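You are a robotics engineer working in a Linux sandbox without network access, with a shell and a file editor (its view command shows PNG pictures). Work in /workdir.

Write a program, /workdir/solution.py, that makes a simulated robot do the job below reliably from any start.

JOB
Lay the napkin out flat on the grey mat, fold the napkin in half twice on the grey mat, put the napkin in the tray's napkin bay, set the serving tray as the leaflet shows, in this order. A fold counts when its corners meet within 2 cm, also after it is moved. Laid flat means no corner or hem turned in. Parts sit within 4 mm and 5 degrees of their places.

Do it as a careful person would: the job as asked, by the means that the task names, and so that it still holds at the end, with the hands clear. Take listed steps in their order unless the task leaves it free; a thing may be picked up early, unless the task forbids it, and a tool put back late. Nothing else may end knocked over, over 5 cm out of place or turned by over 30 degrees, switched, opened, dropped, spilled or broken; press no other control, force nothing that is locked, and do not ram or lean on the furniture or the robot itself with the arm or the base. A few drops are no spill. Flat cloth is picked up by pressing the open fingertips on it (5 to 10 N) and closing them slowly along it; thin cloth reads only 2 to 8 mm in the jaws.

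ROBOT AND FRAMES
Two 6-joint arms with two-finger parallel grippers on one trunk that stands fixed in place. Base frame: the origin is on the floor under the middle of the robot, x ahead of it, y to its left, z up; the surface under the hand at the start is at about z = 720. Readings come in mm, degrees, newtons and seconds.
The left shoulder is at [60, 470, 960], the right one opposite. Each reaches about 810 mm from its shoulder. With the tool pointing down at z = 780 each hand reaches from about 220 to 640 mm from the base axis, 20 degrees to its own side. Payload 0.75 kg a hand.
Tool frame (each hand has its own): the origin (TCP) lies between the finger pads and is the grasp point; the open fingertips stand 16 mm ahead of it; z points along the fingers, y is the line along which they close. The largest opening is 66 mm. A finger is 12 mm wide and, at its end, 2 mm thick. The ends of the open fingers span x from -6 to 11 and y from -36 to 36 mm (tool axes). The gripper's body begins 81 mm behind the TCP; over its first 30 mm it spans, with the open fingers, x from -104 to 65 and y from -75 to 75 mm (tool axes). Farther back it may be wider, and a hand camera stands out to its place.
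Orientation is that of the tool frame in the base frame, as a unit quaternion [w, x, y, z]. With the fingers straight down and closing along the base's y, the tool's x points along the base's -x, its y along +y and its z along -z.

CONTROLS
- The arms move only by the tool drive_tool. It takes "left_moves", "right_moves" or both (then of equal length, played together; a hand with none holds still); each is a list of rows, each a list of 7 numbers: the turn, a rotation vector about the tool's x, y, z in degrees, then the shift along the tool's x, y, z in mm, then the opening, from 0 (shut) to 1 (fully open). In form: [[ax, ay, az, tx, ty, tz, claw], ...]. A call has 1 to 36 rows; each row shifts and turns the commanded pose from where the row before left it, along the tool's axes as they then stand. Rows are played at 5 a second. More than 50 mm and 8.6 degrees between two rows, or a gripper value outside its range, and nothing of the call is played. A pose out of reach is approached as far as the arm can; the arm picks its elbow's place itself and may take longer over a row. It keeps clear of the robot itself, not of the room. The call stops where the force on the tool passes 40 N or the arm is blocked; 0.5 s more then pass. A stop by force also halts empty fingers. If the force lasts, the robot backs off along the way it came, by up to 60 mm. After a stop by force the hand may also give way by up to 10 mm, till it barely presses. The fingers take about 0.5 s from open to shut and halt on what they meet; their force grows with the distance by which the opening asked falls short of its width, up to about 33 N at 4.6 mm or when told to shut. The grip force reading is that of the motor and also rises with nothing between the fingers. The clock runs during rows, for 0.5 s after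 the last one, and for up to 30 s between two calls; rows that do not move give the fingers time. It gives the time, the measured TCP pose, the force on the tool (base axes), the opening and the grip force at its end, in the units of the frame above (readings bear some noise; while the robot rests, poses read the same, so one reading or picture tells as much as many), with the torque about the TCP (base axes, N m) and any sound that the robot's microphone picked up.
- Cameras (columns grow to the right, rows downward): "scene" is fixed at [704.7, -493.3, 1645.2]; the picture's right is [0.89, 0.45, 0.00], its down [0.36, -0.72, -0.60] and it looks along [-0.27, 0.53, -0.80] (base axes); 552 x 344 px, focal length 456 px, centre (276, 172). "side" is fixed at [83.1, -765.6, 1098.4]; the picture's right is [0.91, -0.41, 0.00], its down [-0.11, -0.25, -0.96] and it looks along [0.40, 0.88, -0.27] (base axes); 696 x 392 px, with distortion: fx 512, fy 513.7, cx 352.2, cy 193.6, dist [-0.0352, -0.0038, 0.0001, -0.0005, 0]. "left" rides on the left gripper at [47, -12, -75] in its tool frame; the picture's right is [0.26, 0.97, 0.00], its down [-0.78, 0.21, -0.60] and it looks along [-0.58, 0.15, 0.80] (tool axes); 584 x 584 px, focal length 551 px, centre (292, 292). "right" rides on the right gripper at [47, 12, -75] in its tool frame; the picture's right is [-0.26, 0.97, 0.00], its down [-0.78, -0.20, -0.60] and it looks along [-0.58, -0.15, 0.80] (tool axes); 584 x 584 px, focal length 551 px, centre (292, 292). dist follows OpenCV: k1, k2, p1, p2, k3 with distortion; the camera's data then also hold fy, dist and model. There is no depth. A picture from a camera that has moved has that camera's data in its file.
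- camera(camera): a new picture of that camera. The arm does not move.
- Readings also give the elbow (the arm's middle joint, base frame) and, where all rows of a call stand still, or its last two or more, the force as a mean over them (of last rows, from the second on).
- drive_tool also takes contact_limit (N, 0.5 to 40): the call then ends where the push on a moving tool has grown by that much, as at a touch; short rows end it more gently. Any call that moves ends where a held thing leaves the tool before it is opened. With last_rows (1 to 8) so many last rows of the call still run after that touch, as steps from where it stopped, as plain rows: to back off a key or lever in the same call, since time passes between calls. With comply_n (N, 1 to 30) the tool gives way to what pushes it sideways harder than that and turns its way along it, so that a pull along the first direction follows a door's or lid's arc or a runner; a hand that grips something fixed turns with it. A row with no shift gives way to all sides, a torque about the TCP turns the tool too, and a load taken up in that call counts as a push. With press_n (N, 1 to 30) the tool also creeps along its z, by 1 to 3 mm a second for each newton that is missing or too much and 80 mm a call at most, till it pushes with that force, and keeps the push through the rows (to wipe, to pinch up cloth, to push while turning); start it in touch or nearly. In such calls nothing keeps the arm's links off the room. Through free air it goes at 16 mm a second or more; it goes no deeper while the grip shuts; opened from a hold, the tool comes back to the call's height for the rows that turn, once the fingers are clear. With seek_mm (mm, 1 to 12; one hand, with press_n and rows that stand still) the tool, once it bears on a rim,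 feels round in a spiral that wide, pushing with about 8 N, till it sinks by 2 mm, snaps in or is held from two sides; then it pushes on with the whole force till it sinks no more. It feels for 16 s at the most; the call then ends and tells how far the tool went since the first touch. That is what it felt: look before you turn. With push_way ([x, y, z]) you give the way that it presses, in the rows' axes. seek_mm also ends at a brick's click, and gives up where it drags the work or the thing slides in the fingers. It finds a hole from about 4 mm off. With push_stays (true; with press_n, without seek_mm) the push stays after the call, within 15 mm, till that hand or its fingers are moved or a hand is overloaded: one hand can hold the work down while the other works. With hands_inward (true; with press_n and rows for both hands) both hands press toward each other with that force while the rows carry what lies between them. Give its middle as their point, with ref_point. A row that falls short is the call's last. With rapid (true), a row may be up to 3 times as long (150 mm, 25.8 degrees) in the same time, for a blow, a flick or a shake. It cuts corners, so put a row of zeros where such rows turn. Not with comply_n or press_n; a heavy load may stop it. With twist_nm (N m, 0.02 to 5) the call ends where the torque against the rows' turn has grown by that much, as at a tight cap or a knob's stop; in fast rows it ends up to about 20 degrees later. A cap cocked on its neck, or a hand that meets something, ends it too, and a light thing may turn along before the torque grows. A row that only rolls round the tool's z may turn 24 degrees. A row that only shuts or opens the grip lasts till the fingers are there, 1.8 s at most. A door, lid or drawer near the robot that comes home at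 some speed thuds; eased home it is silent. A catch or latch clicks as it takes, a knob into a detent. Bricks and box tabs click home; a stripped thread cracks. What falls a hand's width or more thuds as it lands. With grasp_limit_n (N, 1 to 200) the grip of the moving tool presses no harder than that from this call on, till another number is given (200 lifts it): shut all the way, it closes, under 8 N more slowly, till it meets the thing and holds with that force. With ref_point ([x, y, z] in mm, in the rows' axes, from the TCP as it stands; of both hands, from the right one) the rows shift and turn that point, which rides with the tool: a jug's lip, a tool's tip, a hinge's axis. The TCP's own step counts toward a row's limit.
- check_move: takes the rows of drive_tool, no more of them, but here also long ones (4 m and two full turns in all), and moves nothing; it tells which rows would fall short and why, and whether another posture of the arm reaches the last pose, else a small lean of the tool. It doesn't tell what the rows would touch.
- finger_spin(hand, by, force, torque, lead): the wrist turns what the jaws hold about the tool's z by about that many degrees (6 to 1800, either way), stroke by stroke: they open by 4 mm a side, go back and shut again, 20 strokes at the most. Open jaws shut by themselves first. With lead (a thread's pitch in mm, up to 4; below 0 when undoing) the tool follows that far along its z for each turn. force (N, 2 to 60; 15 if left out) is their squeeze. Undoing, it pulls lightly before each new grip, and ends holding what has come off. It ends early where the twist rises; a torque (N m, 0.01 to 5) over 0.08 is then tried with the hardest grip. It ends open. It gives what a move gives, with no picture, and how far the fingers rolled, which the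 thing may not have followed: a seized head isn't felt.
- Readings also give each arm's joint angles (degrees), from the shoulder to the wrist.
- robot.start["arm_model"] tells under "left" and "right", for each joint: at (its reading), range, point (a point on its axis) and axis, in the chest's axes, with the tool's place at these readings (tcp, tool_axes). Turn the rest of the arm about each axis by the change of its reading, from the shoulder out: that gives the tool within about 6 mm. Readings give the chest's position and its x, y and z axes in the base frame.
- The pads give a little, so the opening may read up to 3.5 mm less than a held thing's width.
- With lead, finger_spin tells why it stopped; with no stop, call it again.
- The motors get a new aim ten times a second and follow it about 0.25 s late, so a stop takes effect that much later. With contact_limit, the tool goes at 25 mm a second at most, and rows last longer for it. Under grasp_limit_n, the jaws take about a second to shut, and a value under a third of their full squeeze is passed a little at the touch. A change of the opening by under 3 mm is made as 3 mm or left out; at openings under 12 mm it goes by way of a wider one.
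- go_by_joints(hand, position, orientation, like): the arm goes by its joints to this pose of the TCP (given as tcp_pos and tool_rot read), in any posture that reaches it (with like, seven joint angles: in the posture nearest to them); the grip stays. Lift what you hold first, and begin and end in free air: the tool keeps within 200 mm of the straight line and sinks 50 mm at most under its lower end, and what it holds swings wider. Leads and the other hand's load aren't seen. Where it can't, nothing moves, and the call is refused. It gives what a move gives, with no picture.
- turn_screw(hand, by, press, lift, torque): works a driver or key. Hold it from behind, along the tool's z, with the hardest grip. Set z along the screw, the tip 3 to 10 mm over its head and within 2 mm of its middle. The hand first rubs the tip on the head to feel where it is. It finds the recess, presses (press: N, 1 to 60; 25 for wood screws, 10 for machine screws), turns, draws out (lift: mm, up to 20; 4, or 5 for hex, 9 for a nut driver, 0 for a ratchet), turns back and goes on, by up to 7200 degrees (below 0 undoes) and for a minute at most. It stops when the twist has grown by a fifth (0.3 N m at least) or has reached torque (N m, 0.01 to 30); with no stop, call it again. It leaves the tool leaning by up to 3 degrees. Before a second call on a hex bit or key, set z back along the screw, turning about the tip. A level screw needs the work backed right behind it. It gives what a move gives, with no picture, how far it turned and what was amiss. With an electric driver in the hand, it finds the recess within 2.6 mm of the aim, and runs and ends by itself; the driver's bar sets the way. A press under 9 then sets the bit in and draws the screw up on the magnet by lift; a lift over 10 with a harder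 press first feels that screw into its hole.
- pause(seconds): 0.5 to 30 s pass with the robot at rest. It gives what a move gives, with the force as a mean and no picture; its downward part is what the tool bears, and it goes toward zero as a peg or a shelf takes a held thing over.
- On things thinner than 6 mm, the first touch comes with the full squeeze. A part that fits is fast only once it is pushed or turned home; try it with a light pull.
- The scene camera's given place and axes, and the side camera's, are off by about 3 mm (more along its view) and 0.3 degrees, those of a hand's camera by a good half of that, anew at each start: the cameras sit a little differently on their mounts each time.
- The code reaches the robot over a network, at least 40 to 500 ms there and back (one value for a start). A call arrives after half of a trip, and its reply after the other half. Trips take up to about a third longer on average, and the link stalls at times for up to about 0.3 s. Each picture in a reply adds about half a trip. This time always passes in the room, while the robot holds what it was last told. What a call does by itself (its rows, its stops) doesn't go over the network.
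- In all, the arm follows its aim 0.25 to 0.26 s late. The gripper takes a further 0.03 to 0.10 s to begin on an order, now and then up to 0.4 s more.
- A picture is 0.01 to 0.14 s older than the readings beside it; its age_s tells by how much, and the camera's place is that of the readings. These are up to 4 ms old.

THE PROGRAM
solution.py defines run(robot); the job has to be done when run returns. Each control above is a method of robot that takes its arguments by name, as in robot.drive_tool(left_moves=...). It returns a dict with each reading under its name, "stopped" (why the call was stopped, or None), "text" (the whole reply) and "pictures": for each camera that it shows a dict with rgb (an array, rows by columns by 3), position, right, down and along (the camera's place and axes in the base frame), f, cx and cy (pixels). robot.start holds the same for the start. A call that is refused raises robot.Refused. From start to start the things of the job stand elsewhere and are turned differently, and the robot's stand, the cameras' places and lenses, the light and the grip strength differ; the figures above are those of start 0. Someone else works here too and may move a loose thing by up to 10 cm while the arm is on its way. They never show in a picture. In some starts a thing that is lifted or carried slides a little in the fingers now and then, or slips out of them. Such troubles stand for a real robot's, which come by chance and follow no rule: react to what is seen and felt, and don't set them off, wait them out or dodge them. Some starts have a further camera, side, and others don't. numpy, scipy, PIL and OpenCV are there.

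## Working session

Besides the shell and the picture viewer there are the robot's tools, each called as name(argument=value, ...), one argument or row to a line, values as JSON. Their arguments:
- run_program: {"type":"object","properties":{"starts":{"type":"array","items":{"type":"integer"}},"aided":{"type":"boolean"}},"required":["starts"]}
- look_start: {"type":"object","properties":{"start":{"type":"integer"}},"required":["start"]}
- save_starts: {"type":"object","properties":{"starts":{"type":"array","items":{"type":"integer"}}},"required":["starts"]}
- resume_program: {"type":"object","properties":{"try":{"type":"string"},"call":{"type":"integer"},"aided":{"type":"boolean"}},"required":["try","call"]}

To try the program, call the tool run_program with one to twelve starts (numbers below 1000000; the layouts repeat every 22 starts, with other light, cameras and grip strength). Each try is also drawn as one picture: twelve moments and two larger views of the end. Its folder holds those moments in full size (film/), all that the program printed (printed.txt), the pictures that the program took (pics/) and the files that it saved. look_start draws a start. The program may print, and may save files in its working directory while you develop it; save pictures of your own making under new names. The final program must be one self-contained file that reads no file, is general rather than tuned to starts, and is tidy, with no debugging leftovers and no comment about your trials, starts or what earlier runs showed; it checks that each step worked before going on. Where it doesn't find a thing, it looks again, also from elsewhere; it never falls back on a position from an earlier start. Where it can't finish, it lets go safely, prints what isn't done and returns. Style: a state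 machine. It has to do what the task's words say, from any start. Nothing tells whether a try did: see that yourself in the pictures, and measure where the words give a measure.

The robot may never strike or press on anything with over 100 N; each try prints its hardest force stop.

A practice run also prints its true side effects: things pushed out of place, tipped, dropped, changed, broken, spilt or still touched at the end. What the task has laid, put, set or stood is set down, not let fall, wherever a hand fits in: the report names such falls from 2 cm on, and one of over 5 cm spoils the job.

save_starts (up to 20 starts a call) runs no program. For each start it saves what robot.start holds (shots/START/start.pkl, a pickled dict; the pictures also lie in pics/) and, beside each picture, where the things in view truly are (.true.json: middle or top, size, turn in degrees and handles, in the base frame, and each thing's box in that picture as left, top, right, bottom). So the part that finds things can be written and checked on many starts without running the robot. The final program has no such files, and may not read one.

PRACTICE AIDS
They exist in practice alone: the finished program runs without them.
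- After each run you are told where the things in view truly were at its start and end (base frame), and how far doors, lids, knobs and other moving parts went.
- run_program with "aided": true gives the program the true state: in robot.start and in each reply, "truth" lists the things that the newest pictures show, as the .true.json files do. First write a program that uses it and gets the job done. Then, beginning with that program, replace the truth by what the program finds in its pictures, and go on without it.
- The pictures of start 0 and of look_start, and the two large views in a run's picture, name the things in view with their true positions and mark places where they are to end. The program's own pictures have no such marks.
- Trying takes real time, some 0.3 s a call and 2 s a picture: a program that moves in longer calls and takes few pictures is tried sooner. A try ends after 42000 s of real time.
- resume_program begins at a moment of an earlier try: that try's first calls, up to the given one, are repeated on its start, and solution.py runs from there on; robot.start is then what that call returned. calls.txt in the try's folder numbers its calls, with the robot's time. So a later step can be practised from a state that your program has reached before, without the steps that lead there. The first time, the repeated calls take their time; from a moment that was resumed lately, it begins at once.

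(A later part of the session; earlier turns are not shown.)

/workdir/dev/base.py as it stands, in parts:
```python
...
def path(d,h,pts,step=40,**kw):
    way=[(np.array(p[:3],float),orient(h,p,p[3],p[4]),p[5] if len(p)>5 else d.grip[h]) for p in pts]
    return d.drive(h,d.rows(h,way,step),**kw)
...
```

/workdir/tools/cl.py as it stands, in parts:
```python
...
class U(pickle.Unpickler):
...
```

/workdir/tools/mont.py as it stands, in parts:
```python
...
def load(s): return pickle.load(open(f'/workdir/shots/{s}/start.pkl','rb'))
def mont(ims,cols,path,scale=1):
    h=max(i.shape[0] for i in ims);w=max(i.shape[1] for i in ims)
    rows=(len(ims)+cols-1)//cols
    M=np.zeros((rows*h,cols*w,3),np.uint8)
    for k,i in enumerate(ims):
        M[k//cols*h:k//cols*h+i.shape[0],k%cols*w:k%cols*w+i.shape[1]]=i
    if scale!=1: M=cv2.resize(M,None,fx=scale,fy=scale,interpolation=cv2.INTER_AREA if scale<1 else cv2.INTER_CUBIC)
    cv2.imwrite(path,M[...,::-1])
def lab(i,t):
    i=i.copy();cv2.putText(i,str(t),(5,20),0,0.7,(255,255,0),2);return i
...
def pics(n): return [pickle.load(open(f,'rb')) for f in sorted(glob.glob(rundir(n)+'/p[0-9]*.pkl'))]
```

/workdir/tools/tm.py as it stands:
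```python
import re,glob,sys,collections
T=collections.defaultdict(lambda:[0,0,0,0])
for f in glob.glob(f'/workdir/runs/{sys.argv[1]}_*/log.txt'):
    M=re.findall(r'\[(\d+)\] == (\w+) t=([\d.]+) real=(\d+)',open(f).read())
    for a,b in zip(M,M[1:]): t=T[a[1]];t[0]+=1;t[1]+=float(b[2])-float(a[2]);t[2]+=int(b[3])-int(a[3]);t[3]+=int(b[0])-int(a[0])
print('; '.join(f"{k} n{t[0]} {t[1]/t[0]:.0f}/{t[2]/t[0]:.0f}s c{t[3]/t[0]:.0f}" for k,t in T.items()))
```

```bash
cd /workdir; sed -n '/^\[563\]/,/^\[579\]/p' runs/214_start49/log.txt | cut -c1-150; grep -h 'verify' runs/21[4-6]_*/log.txt | grep -E 'lid' | awk '{for(i=1;i<=NF;i++) if($i=="proud") print $3, $(i+2)}' | sort | uniq -c | awk '{printf "%s:%s x%s; ", $2,$3,$1}'; echo; grep -h 'carried fit' -B8 runs/21[4-6]_*/log.txt | grep -E 'move|carried' | paste - - | grep 'black lid' | sed 's/.*carried fit//' | cut -c1-70; cat src/e_part_sight.py; cat > /tmp/v.py <<'E'
import sys;sys.path.insert(0,'/workdir/tools')
from geo import *
P=[p for p in pics('214:49') if 555<p['calls']<580]
mont([lab(cv2.resize(p['rgb'][::-1,::-1],(330,330),interpolation=cv2.INTER_AREA),f"{p['calls']} {p['tag']}") for p in P],5,'/workdir/view/m.png')
E
python3 /tmp/v.py
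```

```text
[563]    grasp w 12.3 in hand [11.2 -1.4 29.4] want [ 9.8 -0.1 30.8]
[564] == carry_part t=965.2 real=1797
[566]    carried fit [-1.   0.3 -1.9] 0.66 true [-8.7 -0.7  1. ] 2 w 12.3
[566] == seat_part t=969.8 real=1804
[568]       hover 5 [-1.  -1.3  5.5]
[569]       hover 5 [-1.1 -4.2  2.4]
[569]       over [-1.1 -4.2  2.4]
[570]       down [ -7.3 -14.4   7.5] [-5.2 -1.5 12.8]
[571]       push 4 [-6.2 -5.3 -6. ] [-9.   4.7  8.5]
[572]       above 3.1
[573]       push 10 [-13.3  -4.9 -20.4] [-1.4 -3.6  4.3]
[574]       push 17 [-12.6  -6.7 -29.4] [-9.8  3.5 24.2]
[575]       left -25.8
[577] == check_part t=984.4 real=1835
[579]    verify black lid [-0.3  6.3 -4.2] proud -3.8 0.79 ('TRUE', array([-26. , -35. , -32.5]), 'tilt', 0, [446.0, 169.0])
black:0.79 x1; black:0.82 x1; black:0.93 x1; black:0.96 x2; black:0.97 x3; black:0.98 x4; black:0.99 x5; black:1.0 x3; blue:0.93 x1; blue:0.96 x2; blue:0.97 x1; blue:1.0 x16; green:0.99 x5; green:1.0 x15; 
 [ 0.9 -0.8 -3.6] 0.73 true [3.4 6.7 3.4] 1 w 12.2
 [-1.2  0.2 -1.3] 0.7 true [-1.7 -0.5  0.1] 0 w 12.5
 [-0.9  0.2 -0.2] 0.72 true [ 2.7 -0.7  2. ] 0 w 12.2
 [-1.   0.3 -1.9] 0.66 true [-8.7 -0.7  1. ] 2 w 12.3
 [ 1.6  0.  -2. ] 0.66 true [11.2 -0.6  1.2] 1 w 12.2
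 [-1.   0.1 -1.5] 0.69 true [ 1.7 -4.9 -0.9] 1 w 12.4
 [ 0.1 -0.2  0.7] 0.73 true [ 6.3  6.  -0. ] 0 w 12.4
 [ 0.2  0.3 -2.5] 0.67 true [-0.2  0.5 -0.6] 1 w 12.4
 [ 0.5 -0.4 -2.2] 0.63 true [ 6.3  1.7 -0.1] 2 w 11.8
 [-2.   0.3 -1.5] 0.64 true [4.4 5.  2.2] 2 w 12.3
 [-1.4 -0.8 -2.2] 0.67 true [8.  6.  2.3] 1 w 12.4


# ------------------------------------------------ seeing the parts and wells

class Shape:
    """An upright round thing of convex pieces, each a list of (radius, height).

    Rims are circles that show whole from above; bands show only at the front.
    """

    def __init__(self, *pieces, rims=(), bands=()):
        self.pieces, self.rims, self.bands = pieces, rims, bands
        self.profile = np.concatenate(pieces).astype(float)
        self.radius, self.height = self.profile.max(0)

    @staticmethod
    def circle(radius, height, first=0.0, last=360.0):
        return np.array([heading(angle) * radius + height * UP for angle in np.linspace(first, last, 40)])

    def edges(self, view, foot):
        """Points on the edges that a view shows of it, and the way across them in the picture."""
        curves, hulls, front = [], [], bearing(view.eye - foot)
        for piece in self.pieces:
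            rings = np.concatenate([self.circle(*point) for point in piece])
            hull = cv2.convexHull(view.project(foot + rings).astype(np.float32), returnPoints=False).ravel()
            hull = rings[[*hull, hull[0]]]
            run = np.concatenate([[0], np.cumsum(norm(np.diff(hull, axis=0)))])
            curves.append(np.column_stack([np.interp(np.linspace(0, run[-1], 90), run, column) for column in hull.T]))
            hulls.append(view.project(foot + hull).astype(np.float32))
        shown = [cv2.pointPolygonTest(hulls[k - 1], pixel, True) < 2 for k, curve in enumerate(curves) for pixel in view.project(foot + curve)]
        curves += [self.circle(*rim) for rim in self.rims if foot[2] + rim[1] < view.eye[2] - 15]
        curves += [self.circle(*band, front - 70, front + 70)[::2] for band in self.bands]
        along = np.concatenate([np.gradient(view.project(foot + curve), axis=0) for curve in curves])
        shown += [True] * (len(along) - len(shown))
        return np.concatenate(curves)[shown], unit(along[shown, ::-1] * [1, -1])

    def best(self, view, feet, step):
        """Of feet about a step apart, the one at which the view shows its edges best, and the share of them that shows."""
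        middle, free = feet.mean(0), view.free()
        blur = max(1.0, 0.55 * step * view.focal[0] / norm(middle + self.height * UP - view.eye))
        smooth = cv2.GaussianBlur(np.log(view.rgb.astype(np.float32) + 25), (0, 0), blur)
        slopes = np.stack(np.gradient(smooth, axis=(1, 0)), -1) * blur * free[..., None, None]
        points, across = self.edges(view, middle)
        pixels = view.project(feet[:, None] + points).astype(np.float32)
        slope = [cv2.remap(slopes[..., axis].copy(), pixels, None, cv2.INTER_LINEAR) * across[:, axis, None] for axis in (0, 1)]
        strength = norm(slope[0] + slope[1])
        best = np.argmax((strength / (strength + 0.12)).sum(1))
        seen = sample(free, pixels[best], 0) > 0
        return feet[best], np.sum(strength[best] > 0.03) / max(seen.sum(), 0.5 * len(seen))

    def fit(self, view, foot, span=12.0, level=False):
        """Where it stands, up to span from foot, and the share of its edges that the view shows there."""
        for step, count, depths in ((2.0, int(span / 2), 0), (0.9, 3, 3), (0.35, 3, 3), (0.35, 1, 2))[:2 if level else 4]:
            depths = 0 if level else depths
            shifts = np.mgrid[-count:count + 1, -count:count + 1, -depths:depths + 1].reshape(3, -1).T
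            ray = unit(foot + self.profile[:, 1].mean() * UP - view.eye)
            foot, share = self.best(view, foot + step * shifts @ np.array([[1, 0, 0], [0, 1, 0], 2.5 * ray]), step)
        return foot, share

    def agree(self, views, foot):
        """Where the nearest views that have all of it in sight put it on the table, and how much of it they show."""
        bounds = foot + np.concatenate([self.circle(radius + 4, height) for radius, height in self.profile])
        views = [view for view in views if sample(view.free(), view.project(bounds), 0).mean() > 0.9]
        fits = [self.fit(view, foot, 6 + 0.18 * self.height, level=True) for view in sorted(views, key=lambda view: norm(view.eye - foot))[:2]]
        feet, shares = zip(*fits or [(foot, 0)])
        return np.mean(feet, 0), np.mean(shares) - 0.03 * norm(feet[0] - feet[-1]) - 0.1 * (len(fits) < 2)


POT = Shape([(21, 0), (22, 2), (22, 46)], rims=[(22, 46), (17.8, 46)], bands=[(22, 37), (22, 17)])
CRUET = Shape([(21, 0), (22, 2), (22, 58), (12, 76)], [(12, 72), (12, 95)], rims=[(12, 95), (8, 95)], bands=[(22, 40), (22, 16)])
LID = Shape([(21.8, 7.2), (21.8, 9), (20.5, 10.3)])
STOPPER = Shape([(11.3, 11.7), (11.3, 22.5), (9, 25.5)])
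WELL = Shape([(23.6, 14)])
SECTIONS = {POT: (44, 15, 22), CRUET: (52, 0, 21), LID: (11, 0, 21), STOPPER: (20, 0, 11)}  # height and radii of solid colour


def likeness(view, colour):
    """How much each pixel looks that colour, from 0 to 1."""
    rgb = balanced(view)
    r, g, b = np.moveaxis(rgb / (rgb.sum(-1, keepdims=True) + 20), -1, 0)
    if colour == "black":
        light = rgb.mean(-1) / np.percentile(rgb.mean(-1), 80)
        return np.clip((0.62 - light) / 0.2, 0, 1) * np.clip((0.14 - np.ptp([r, g, b], axis=0)) / 0.06, 0, 1)
    tint = dict(yellow=(np.minimum(g, r) - b - 0.08) / 0.12, blue=(b - g - 0.04) / 0.09, green=(g - np.maximum(r, b) - 0.02) / 0.08)
    return np.clip(tint[colour], 0, 1)


def find_standing(views, colour, shape, level, allowed):
    """The best places, among the allowed ones, for a thing of that colour and shape to stand on that level."""
    height, inner, outer = SECTIONS[shape]
    points = plan(level + height)
    shown = np.array([view.shows(likeness(view, colour), points) for view in views])
    evidence = np.nansum(shown, 0) / (np.isfinite(shown).sum(0) + 0.3)
    radii = norm(np.moveaxis(np.mgrid[-18:19, -18:19], 0, -1)) * CELL
    inside, around = (radii >= inner) & (radii <= outer), (radii > outer + 3) & (radii < outer + 10)
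    scores = cv2.filter2D(evidence, -1, inside / inside.sum() - 1.3 * around / around.sum())
    scores[~allowed(points, level)] = -1
    found = []
    for _ in range(3):
        cell = np.unravel_index(scores.argmax(), scores.shape)
        found.append((scores[cell], at(points[cell], level)))
        scores[norm(points - points[cell]) < 40] = -1
    return found
```

View /workdir/view/m.png

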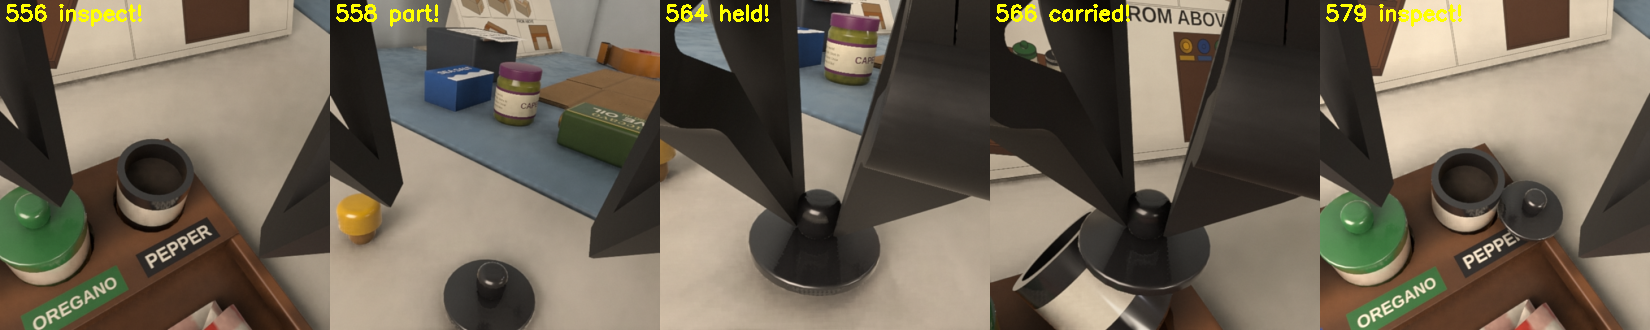

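```bash
cd /workdir/tools; python3 ce.py 220; python3 f3.py "220" | tail -22; python3 tm.py 220 2>/dev/null | tail -30
```

```text
179s u: true 32 old 5 new -9 | v: 2 old 16 new 16 | q0.65 a-4 | hid u 29,32 L199 | v -8,-0 W189
179s u: true 35 old 2 new -10 | v: -0 old -2 new 17 | q0.67 a-6 | hid u 32,35 L202 | v -11,-4 W189
186s u: true 12 old 11 new 14 | v: 3 old 6 new 6 | q0.87 a-2 | hid u 5,8 L197 | v -4,-5 W192
186s u: true 11 old 12 new 13 | v: 4 old 6 new 6 | q0.88 a0 | hid u 7,10 L192 | v 3,2 W186
186s u: true 10 old 11 new 13 | v: 3 old 5 new 5 | q0.88 a0 | hid u 6,9 L191 | v 2,2 W187
186s u: true 16 old 15 new 15 | v: -0 old 2 new 30 | q0.91 a-6 | hid u 12,15 L190 | v -5,-6 W188
186b u: true 30 old 0 new 1 | v: -0 old 1 new 26 | q0.85 a-2 | hid u 30,29 L197 | v -14,-14 W198
392s u: true 10 old 8 new 9 | v: 3 old 6 new 5 | q0.90 a-4 | hid u 10,6 L195 | v -23,-7 W197
392s u: true 0 old 3 new 2 | v: 5 old 8 new 7 | q0.98 a-4 | hid u 0,-3 L191 | v -15,-0 W187
392b u: true 4 old 4 new 4 | v: 5 old 8 new 6 | q0.97 a-4 | hid u 4,1 L190 | v -17,-2 W190
393s u: true 13 old 13 new 13 | v: 15 old 17 new 15 | q0.95 a-4 | hid u 13,5 L187 | v -19,14 W200
393b u: true 13 old 13 new 12 | v: 16 old 18 new 16 | q0.96 a-4 | hid u 13,8 L191 | v -21,13 W202
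394s u: true 0 old -3 new 2 | v: 2 old 10 new 4 | q0.82 a-2 | hid u -9,-3 L189 | v -5,-5 W189
394s u: true 0 old 3 new 1 | v: 8 old 8 new 8 | q0.97 a0 | hid u -11,-7 L191 | v 2,2 W189
394b u: true 1 old 3 new 2 | v: 5 old 6 new 6 | q0.97 a-2 | hid u -2,0 L191 | v -3,-3 W191
394b u: true 1 old 8 new 1 | v: 5 old 7 new 4 | q0.97 a0 | hid u -3,-1 L194 | v -4,-3 W193
395s u: true 1 old 7 new 2 | v: 5 old 15 new 4 | q0.88 a0 | hid u -3,1 L190 | v -8,2 W193
395s u: true 1 old 4 new 5 | v: 10 old 11 new 11 | q0.97 a2 | hid u -2,1 L188 | v 0,10 W186
395b u: true 3 old 6 new 5 | v: 5 old 8 new 6 | q0.98 a0 | hid u 1,3 L190 | v -4,5 W188
395b u: true 3 old 6 new 4 | v: 5 old 8 new 6 | q0.97 a0 | hid u 1,3 L190 | v -4,5 W188
396s u: true 4 old 7 new 5 | v: 4 old 16 new 2 | q0.91 a2 | hid u -11,4 L190 | v -25,-0 W192
396s u: true 5 old 5 new 5 | v: 1 old 2 new 1 | q0.96 a-2 | hid u -11,3 L188 | v -27,-3 W187
396s u: true 4 old 4 new 4 | v: 1 old 2 new 1 | q0.96 a-2 | hid u -12,4 L187 | v -27,-2 W187
396b u: true 32 old 0 new 28 | v: -0 old 2 new 5 | q0.68 a6 | hid u 16,32 L199 | v -31,-9 W196
400s u: true 6 old 3 new 7 | v: 7 old 2 new 5 | q0.94 a4 | hid u -8,6 L188 | v 4,-4 W185
400s u: true 6 old 4 new 6 | v: 6 old 2 new 3 | q0.95 a0 | hid u -8,6 L188 | v 4,-4 W186
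400b u: true 7 old 4 new 5 | v: 4 old 0 new 1 | q0.95 a0 | hid u -6,7 L188 | v -1,-7 W184
401s u: true 30 old 1 new 28 | v: -0 old 18 new 1 | q0.84 a-2 | hid u 30,27 L195 | v -9,-7 W192
401s u: true 32 old -2 new 30 | v: -0 old 1 new 3 | q0.87 a4 | hid u 32,30 L198 | v -5,-4 W188
401b u: true 34 old 4 new 29 | v: -0 old 1 new 6 | q0.64 a10 | hid u 34,33 L203 | v -7,-7 W191
408s u: true 4 old 7 new 2 | v: 16 old 20 new 18 | q0.71 a-2 | hid u -23,-12 L189 | v 15,16 W187
408s u: true 1 old 3 new 3 | v: 22 old 21 new 23 | q0.89 a0 | hid u -22,-11 L189 | v 21,22 W188
408b u: true 4 old 4 new 5 | v: 13 old 16 new 17 | q0.87 a-4 | hid u -10,-5 L188 | v 10,13 W194
408b u: true 3 old 3 new 3 | v: 13 old 15 new 15 | q0.93 a-2 | hid u -11,-4 L190 | v 11,13 W190
411s u: true 17 old 23 new 16 | v: 10 old 12 new 12 | q0.87 a2 | hid u 13,17 L193 | v -7,3 W195
411s u: true 16 old 16 new 17 | v: 8 old 11 new 10 | q0.93 a-2 | hid u 12,16 L190 | v -7,3 W194
220:179 A L(5,4) R(7,4,2) w1.8 l(-62,276) <6,3 7,5 7,-285 g290> flap24,74,-4 w0.0 !!open_flap  <6,3 7,6 11,-285 g291> flap44,100,-4 w1.4 !!check_squa
220:179 A L(7,3) R(2,10,10) w2.1 l(6,8) <7,3 10,-23 7,-29 g32> flap42,134,3 w1.8 <7,3 10,-24 11,-32 g35> est35 !!check_squa
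220:186 A L(1,0) R(0,9,12) w1.9 l(-1,16) <-2,3 6,7 4,-5 g14> flap76,130,5 w1.9 <-1,3 1,4 -3,-7 g13> est19 STOW w0.0 !!stow the f <0,3 1,4 -2,-6 g13> est18 STOW w1.6 !!stow the f <0,3 2,3 6,-13 g18> est22 STOW w2.4 <0,-1 2,-2 14,-30 g33> est32 !!check_bay 
220:392 A L(16,-3) R(-5,9,18) w2.0 l(-9,14) <16,-3 26,0 23,-9 g26> flap64,142,6 w2.0 <15,-3 21,0 16,0 g21> est14 STOW w2.4 <15,-3 21,-1 16,-4 g21> est13 !!check_bay 
220:393 A L(36,-9) R(11,-6,0) w2.2 l(13,14) <34,-6 50,1 37,-12 g50> flap78,118,0 w2.0 <34,-8 34,0 20,-13 g35> est27 STOW w2.5 <34,-6 37,-1 21,-13 g37> est29 !!check_bay 
220:394 A L(1,5) R(5,6,3) w2.2 l(4,7) <0,6 7,9 5,9 g12> flap76,128,4 w10.4 <0,4 6,9 -2,11 g12> est14 STOW w3.0 <0,2 8,3 3,2 g9> <0,2 8,3 3,3 g9> est21 !!check_bay 
220:395 A L(10,2) R(8,9,2) w2.1 l(7,2) <10,4 13,2 8,3 g13> flap52,116,8 w1.8 <10,4 2,1 0,2 g12> est18 STOW w2.4 <10,2 5,0 4,-1 g10> <10,2 5,0 4,-1 g10> est18 !!check_bay 
220:396 A L(26,14) R(2,1,4) w2.2 l(3,10) <25,15 29,15 25,11 g33> flap64,142,6 w1.9 <24,15 28,17 27,12 g33> est11 STOW w0.0 !!stow the f <25,16 28,16 27,12 g32> est10 STOW w2.2 <23,16 30,-7 31,-16 g35> est33 !!check_bay 
220:400 A L(-8,13) R(6,11,3) w1.8 l(6,8) <-8,14 3,9 -4,8 g16> flap70,126,3 w1.6 <-9,14 2,9 -4,8 g17> est17 STOW w2.8 <-6,13 5,8 1,6 g14> est16 !!check_bay 
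220:401 A L(1,-2) R(3,1,4) w2.0 l(1,16) <1,-2 6,-24 9,-30 g33> flap42,126,8 w1.6 <1,-2 -1,-26 5,-32 g33> est26 STOW w2.9 <0,-1 0,-29 8,-34 g35> est38 !!check_bay 
220:408 A L(7,15) R(9,7,-4) w0.0 !!take_end t
220:408 A L(8,14) R(19,8,0) w1.9 l(12,8) <1,11 -3,26 -15,23 g28> flap60,132,6 w1.8 <1,11 -9,23 -21,22 g30> est23 STOW w2.2 <3,6 -4,15 -10,11 g16> <3,7 -4,14 -11,11 g16> est18 !!check_bay 
220:411 A L(29,0) R(4,-2,4) w1.6 l(-48,288) <29,-4 25,-3 27,-297 g298> est239 !!check_squa
220:411 A L(11,4) R(4,5,-3) w1.3 !!take_end t
220:411 A L(11,2) R(5,5,-1) w1.9 l(13,7) <9,4 16,0 7,-13 g20> flap64,136,6 w10.9 <10,4 15,1 7,-12 g18> est23 STOW
survey n12 55/85s c29; lift_napkin n34 26/83s c12; take_hem n83 11/36s c7; pass_tip n49 36/101s c20; lay_double n30 20/80s c6; recover n42 7/10s c4; take_neighbour n27 17/68s c8; lay_flat n19 26/98s c12; spread n19 134/223s c88; mark_hem n16 21/55s c12; hand_over_hem n15 37/91s c23; pinch_hem n15 26/95s c15; fold_first n15 28/110s c13; settle_strip n21 20/34s c13; check_strip n20 3/5s c1; take_end n15 29/61s c18; fold_second n13 12/42s c9; check_square n29 15/14s c12; open_flap n13 22/52s c13; stow n13 25/69s c14; check_bay n12 21/24s c14; find_napkin n4 17/15s c12
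```

```bash
cd /workdir/tools; python3 ph.py "218 219 220" | tail -32; python3 ph3.py "220" | tail -16; python3 ph2.py "220"
```

```text
-8 400f lo-1.8 m[mv 15 24 tip 1 w2.2 r565] len378 p[mv 16 17 tip -0 w8.8 r552] dz 16
1 334f lo-3.0 m[mv 17 19 tip 0 w2.2 r567] len378 p[mv 19 20 tip 2 w1.9 r539] dz 13
1 394S lo-2.8 m[mv 18 21 tip 0 w2.6 r502] len370 p[mv 16 21 tip 2 w1.9 r459] dz 8
2 393S lo-0.7 m[mv 17 23 tip 1 w1.8 r589] len336 len374 p[mv 21 22 tip -0 w2.0 r457] dz 10
2 401f lo-1.7 m[mv 18 21 tip 1 w2.2 r490] len354 len385 lo-2.7 p[mv 15 11 tip 0 w2.4 r474] dz 6
4 186S lo-1.3 m[mv 17 23 tip 1 w2.2 r567] len314 len379 p[mv 21 22 tip -1 w1.9 r422] dz 9
5 339f lo-0.3 m[mv 17 18 tip 1 w2.3 r568] len359 p[mv 18 16 tip -1 w2.3 r509] dz 2
7 322f lo0.2 m[mv 18 19 tip 0 w2.4 r533] len358 p[mv 17 14 tip -0 w2.0 r488] dz 7
7 309f lo1.1 m[mv 18 23 tip 1 w2.1 r503] len375 p[mv 19 22 tip 2 w2.3 r476] dz 6
8 179S lo-2.1 m[mv 17 19 tip -2 w1.8 r580] len377 p[mv 18 26 tip 0 w2.3 r548] dz 5
8 179S lo-1.4 m[mv 14 24 tip 2 w1.8 r453] len374 p[mv 20 17 tip -0 w2.1 r442] dz 10
9 345f lo-2.0 m[mv 20 14 tip -1 w1.8 r551] len353 len374 p[mv 18 23 tip 2 w2.2 r477] dz -2
10 408f lo-2.5 m[mv 14 23 tip 3 w1.8 r450] len371 p[mv 12 19 tip 5 w1.9 r461] dz 6
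12 383S lo2.7 m[mv 17 15 tip -0 w1.8 r566] len359 p[mv 16 15 tip 1 w2.3 r503] dz 2
13 411f lo-2.7 m[mv 15 25 tip 2 w2.2 r571] len367 p[mv 17 16 tip 1 w3.4 r507] dz 1
13 404f lo-1.6 m[mv 17 20 tip 1 w2.2 r560] len311 len380 p[mv 16 27 tip 1 w2.2 r454] dz -11
18 392S lo-2.4 m[mv 17 21 tip 1 w2.4 r503] len353 p[mv 15 23 tip 0 w2.0 r412] dz -7
19 395S lo-4.1 m[mv 16 22 tip 2 w1.8 r451] len357 p[mv 18 26 tip -0 w1.8 r429] dz -7
29 368S lo5.0 m[mv 15 22 tip 2 w2.3 r511] len375 p[mv 21 22 tip 0 w3.0 r481] dz -8
29 396f lo-3.3 m[mv 18 21 tip 1 w4.3 r466] len369 p[mv 16 23 tip -0 w2.2 r418] dz -6
31 411f lo-1.3 m[mv 17 20 tip 1 w2.2 r538] len365 p[mv 16 35 tip 2 w1.9 r489] dz -18
39 393S lo-0.5 m[mv 16 25 tip 2 w2.2 r564] len297 len377 p[mv 18 20 tip -0 w2.0 r431] dz -22
-8 | 400 | pinc t0.5 d-4 | pinc t0.1 d-14 F9 z1 | hang t26.2 d-15 w8.9 s334 | laid t-0.8 d-6
1 | 394 | pinc t0.2 d8 | pinc t0.2 d2 F8 z5 | hang t26.7 d-5 w1.9 s319 | laid t-0.4 d2
2 | 393 | pinc t0.3 d7 | pinc t0.2 d-0 F12 z0 | hang t26.6 d-7 w2.0 s307 | laid t-0.8 d3
2 | 401 | pinc t0.2 d18 | pinc t0.3 d19 F8 z1 | hang t26.5 d-5 w2.4 s347 | laid t-0.8 d6
4 | 186 | pinc t0.2 d3 | pinc t0.2 d-4 F10 z1 | hang t26.7 d-7 w1.9 s311 | laid t-0.7 d4
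8 | 179 | pinc t-0.4 d5 | pinc t0.2 d4 F11 z-2 | hang t27.5 d-1 w2.3 s305 | laid t-0.2 d8
8 | 179 | pinc t0.5 d4 | pinc t-0.0 d-9 F10 z-1 | hang t26.6 d-7 w2.1 s302 | laid t-0.6 d8
10 | 408 | pinc t0.2 d12 | pinc t0.8 d-2 F7 z2 | hang t27.2 d-3 w1.9 s308 | laid t1.2 d11
13 | 411 | pinc t0.1 d18 | pinc t0.3 d2 F8 z4 | hang t27.1 d1 w2.1 s316 | laid t-0.2 d12
13 | 404 | pinc t0.0 d14 | pinc t0.0 d16 F7 z2 | hang t26.6 d16 w2.1 s330 | laid t-0.4 d17
18 | 392 | pinc t-0.1 d7 | pinc t0.3 d5 F12 z3 | hang t27.1 d7 w2.0 s295 | laid t-0.2 d16
19 | 395 | pinc t0.4 d17 | pinc t0.2 d12 F11 z2 | hang t26.8 d13 w1.8 s296 | laid t-0.7 d21
29 | 396 | pinc t0.2 d-3 | pinc t-0.0 d1 F10 z4 | hang t19.1 d8 w2.2 s311 | laid t-0.8 d31
31 | 411 | pinc t0.0 d9 | pinc t0.2 d16 F6 z4 | hang t26.8 d22 w1.9 s291 | laid t-0.5 d32
39 | 393 | pinc t0.1 d7 | pinc t-0.0 d1 F10 z0 | hang t26.5 d21 w2.0 s313 | laid t-1.1 d35
```

View /workdir/view/m.png

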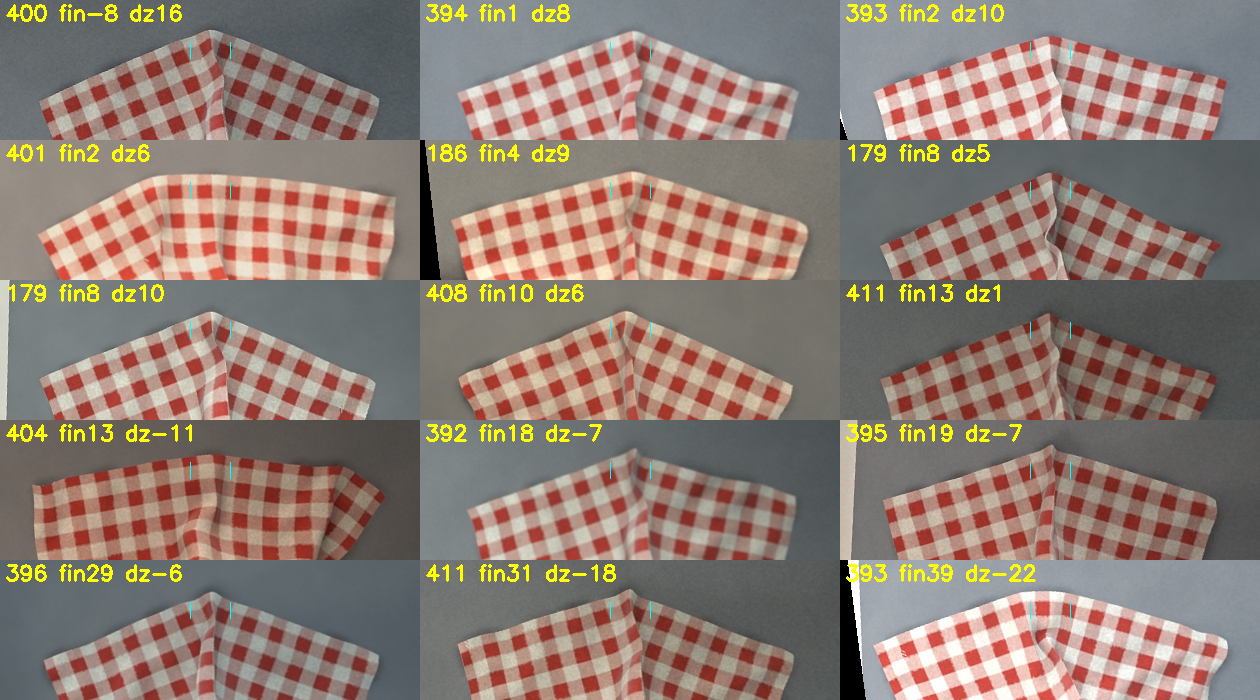

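```bash
cd /workdir; cp -r src src_220; cat > /tmp/rs.py <<'E'
import sys;sys.path.insert(0,'/workdir/tools')
from cl import *
print([(int(j['red_side']),int(j['red_hems']['far'])) for f in sorted(glob.glob('/workdir/runs/220_*/s*_pinch_hem.pkl')) for j in [U(open(f,'rb')).load()[3]]])
E
python3 /tmp/rs.py; grep -h '   tray \[' runs/21*/log.txt | awk '{gsub(/[\[\]]/," "); if ($3*$3+$4*$4>64) print}' | head; cat tools/ed.py; cat tools/dry.py | head -60
```

```text
[(-1, 0), (1, 1), (-1, 0), (-1, 0), (-1, 0), (1, 1), (-1, 0), (-1, 0), (-1, 0), (-1, 0), (-1, 0), (1, 1), (-1, 0), (-1, 0), (1, 1)]
def sub(path, old, new, count=1):
    path='/workdir/src/'+path; s=open(path).read(); assert old in s, (path, old[:60]); open(path,'w').write(s.replace(old,new,count))
def between(path, a, b, new):
    path='/workdir/src/'+path; s=open(path).read(); i=s.index(a); j=s.index(b,i) if b else len(s); open(path,'w').write(s[:i]+new+s[j:])
A,B,C,D,E,F,G,H,Z='a_core.py b_calib.py c_plan.py d_cloth_sight.py e_part_sight.py f_cloth.py g_parts.py h_job.py z_dev.py'.split()
"""dry.py [starts] : run the states on a kinematic dummy with ideal sight; prints troubles and rows out of reach"""
import sys,os,tempfile,runpy,json;sys.path.insert(0,'/workdir/tools')
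from geo import *
d=tempfile.mkdtemp(suffix='_start0'); os.chdir(d)
G={'__name__':'sol'}; exec(compile(open('/workdir/solution.py').read(),'solution.py','exec'),G); S=types.SimpleNamespace(**G)
UP=S.UP
class Fake:
    class Refused(Exception): pass
    def __init__(s,no):
        s.start=dict(load(no)); s.st={k:v for k,v in s.start.items() if k not in('pictures','text','arm_model')}
        s.arms={n:S.Arm(n,s.start) for n in('left','right')}; s.pose={n:a.read_pose for n,a in s.arms.items()}; s.said=set(); s.near=1e9; s.track=[]
    def say(s,*a):
        if (S._D.state,a[0],a[1]) not in s.said: s.said.add((S._D.state,a[0],a[1])); print('   ',S._D.state,*a)
    def rep(s): return dict(s.st,stopped=None,text='')
    def drive_tool(s,**kw):
        n_=len(kw.get('left_moves',kw.get('right_moves')))
        for k in range(n_):
          for n,a in s.arms.items():
            if n+'_moves' not in kw: continue
            r=kw[n+'_moves'][k]; P,R=s.pose[n]; q=np.array(s.st[n+'_joint angles'])[a.MOVING]
            if max(np.linalg.norm(r[:3])/8.6,np.linalg.norm(r[3:6])/50)>(3 if kw.get('rapid') else 1): s.say('long row',n,r)
            P=P+R@r[3:6]; R=R@S.turn(r[:3]); s.st[n+'_grip_width']=max(r[6]*66,2.2)
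            if not a.reaches(P,R,0): s.say('unreachable',n,P,a.solve(P,R))
            q2=a.solve(P,R,q)
            if q2 is not None:
                if abs(q2-q).max()>30: s.say('jump',n,q,q2)
                q=q2
            s.pose[n]=(P,R); x,y,z,w=Rot.from_matrix(R).as_quat()
            s.st.update({n+'_tcp_pos':P,n+'_tool_rot':[w,x,y,z],n+'_joint angles':np.insert(q,2,0)})
          B={n:s.balls(n) for n in s.arms}; g=(np.linalg.norm(B['left'][:,None,:3]-B['right'][None,:,:3],axis=-1)-B['left'][:,None,3]-B['right'][None,:,3]).min()
          if g<10: s.say('arms near','',round(g),s.pose['left'][0],s.pose['right'][0])
          for n in B:
              low=(B[n][2:,2]-B[n][2:,3]).min()
              if low<742: s.say('body low',n,round(low),s.pose[n][0])
          s.track.append((S._D.state,B))
        s.st['time']+=0.5+0.2*n_
        return s.rep()
    def balls(s,n):
        a=s.arms[n]; P,R=s.pose[n]; q=np.array(s.st[n+'_joint angles'])[a.MOVING]; pl=a.chain(q)[3]
        H=np.array([[0,0,8,8],[0,0,-40,26],[-30,0,-96,44],[0,0,-96,38],[0,0,-150,35],[0,0,-200,35],[0,60,-96,20],[0,-60,-96,20],[55,-12*a.side,-85,28]],float)
        return np.array([[*(P+R@h[:3]),h[3]] for h in H]+[[*(pl[2]+(pl[3]-pl[2])*t),35] for t in np.linspace(0,1,7)])
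    def pause(s,seconds): s.st['time']+=seconds; return s.rep()
    def camera(s,camera): return dict(pictures={camera:s.start['pictures']['left']},text='')
rng=np.random.default_rng(int(os.environ.get('SEED',0)))
def lying(frame):
    def mosaic(views,images,points):
        u=frame.own(points); m=frame.margin(points)>0
        return np.where(m,0.03+0.1*((np.sin(u[...,0]/S.CHECK*2*np.pi)>0)*1.0+(np.sin(u[...,1]/S.CHECK*2*np.pi)>0)),0).astype(np.float32)
    G['mosaic']=mosaic
class Hang:
    def __init__(s,views,grip):
        s.tip=grip+[*rng.uniform(-55,55,2),-(Hang.L.pop(0) if Hang.L else 490)]; s.sure=True; s.h=S.heading(rng.uniform(0,180))
    def section(s,h): return s.tip+UP*h,s.h*h
G['Hanging']=Hang; G['gaps']=lambda:[0]; G['save_state']=lambda *a:None; G['pickle']=types.SimpleNamespace(dump=lambda *a:None,load=pickle.load)
J=S.Job; look=J.look_down
def look_down(self,spot,*a,**k):
    st=S._D.state; N=S.NAPKIN; F=S.Frame; j=rng.uniform(-10,10,3)*[1,1,0]; y=rng.uniform(-4,4)
    if st=='lift_napkin': f=F(self.napkin_place,0,(160,160))
    elif st=='take_neighbour':
        c=S.at(self.right.tips,720)+S.heading(rng.uniform(105,125))*rng.uniform(180,310); w=S.bearing(self.right.tips-c); f=F(c+S.heading(w+45)*140,w,(198,198))
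```

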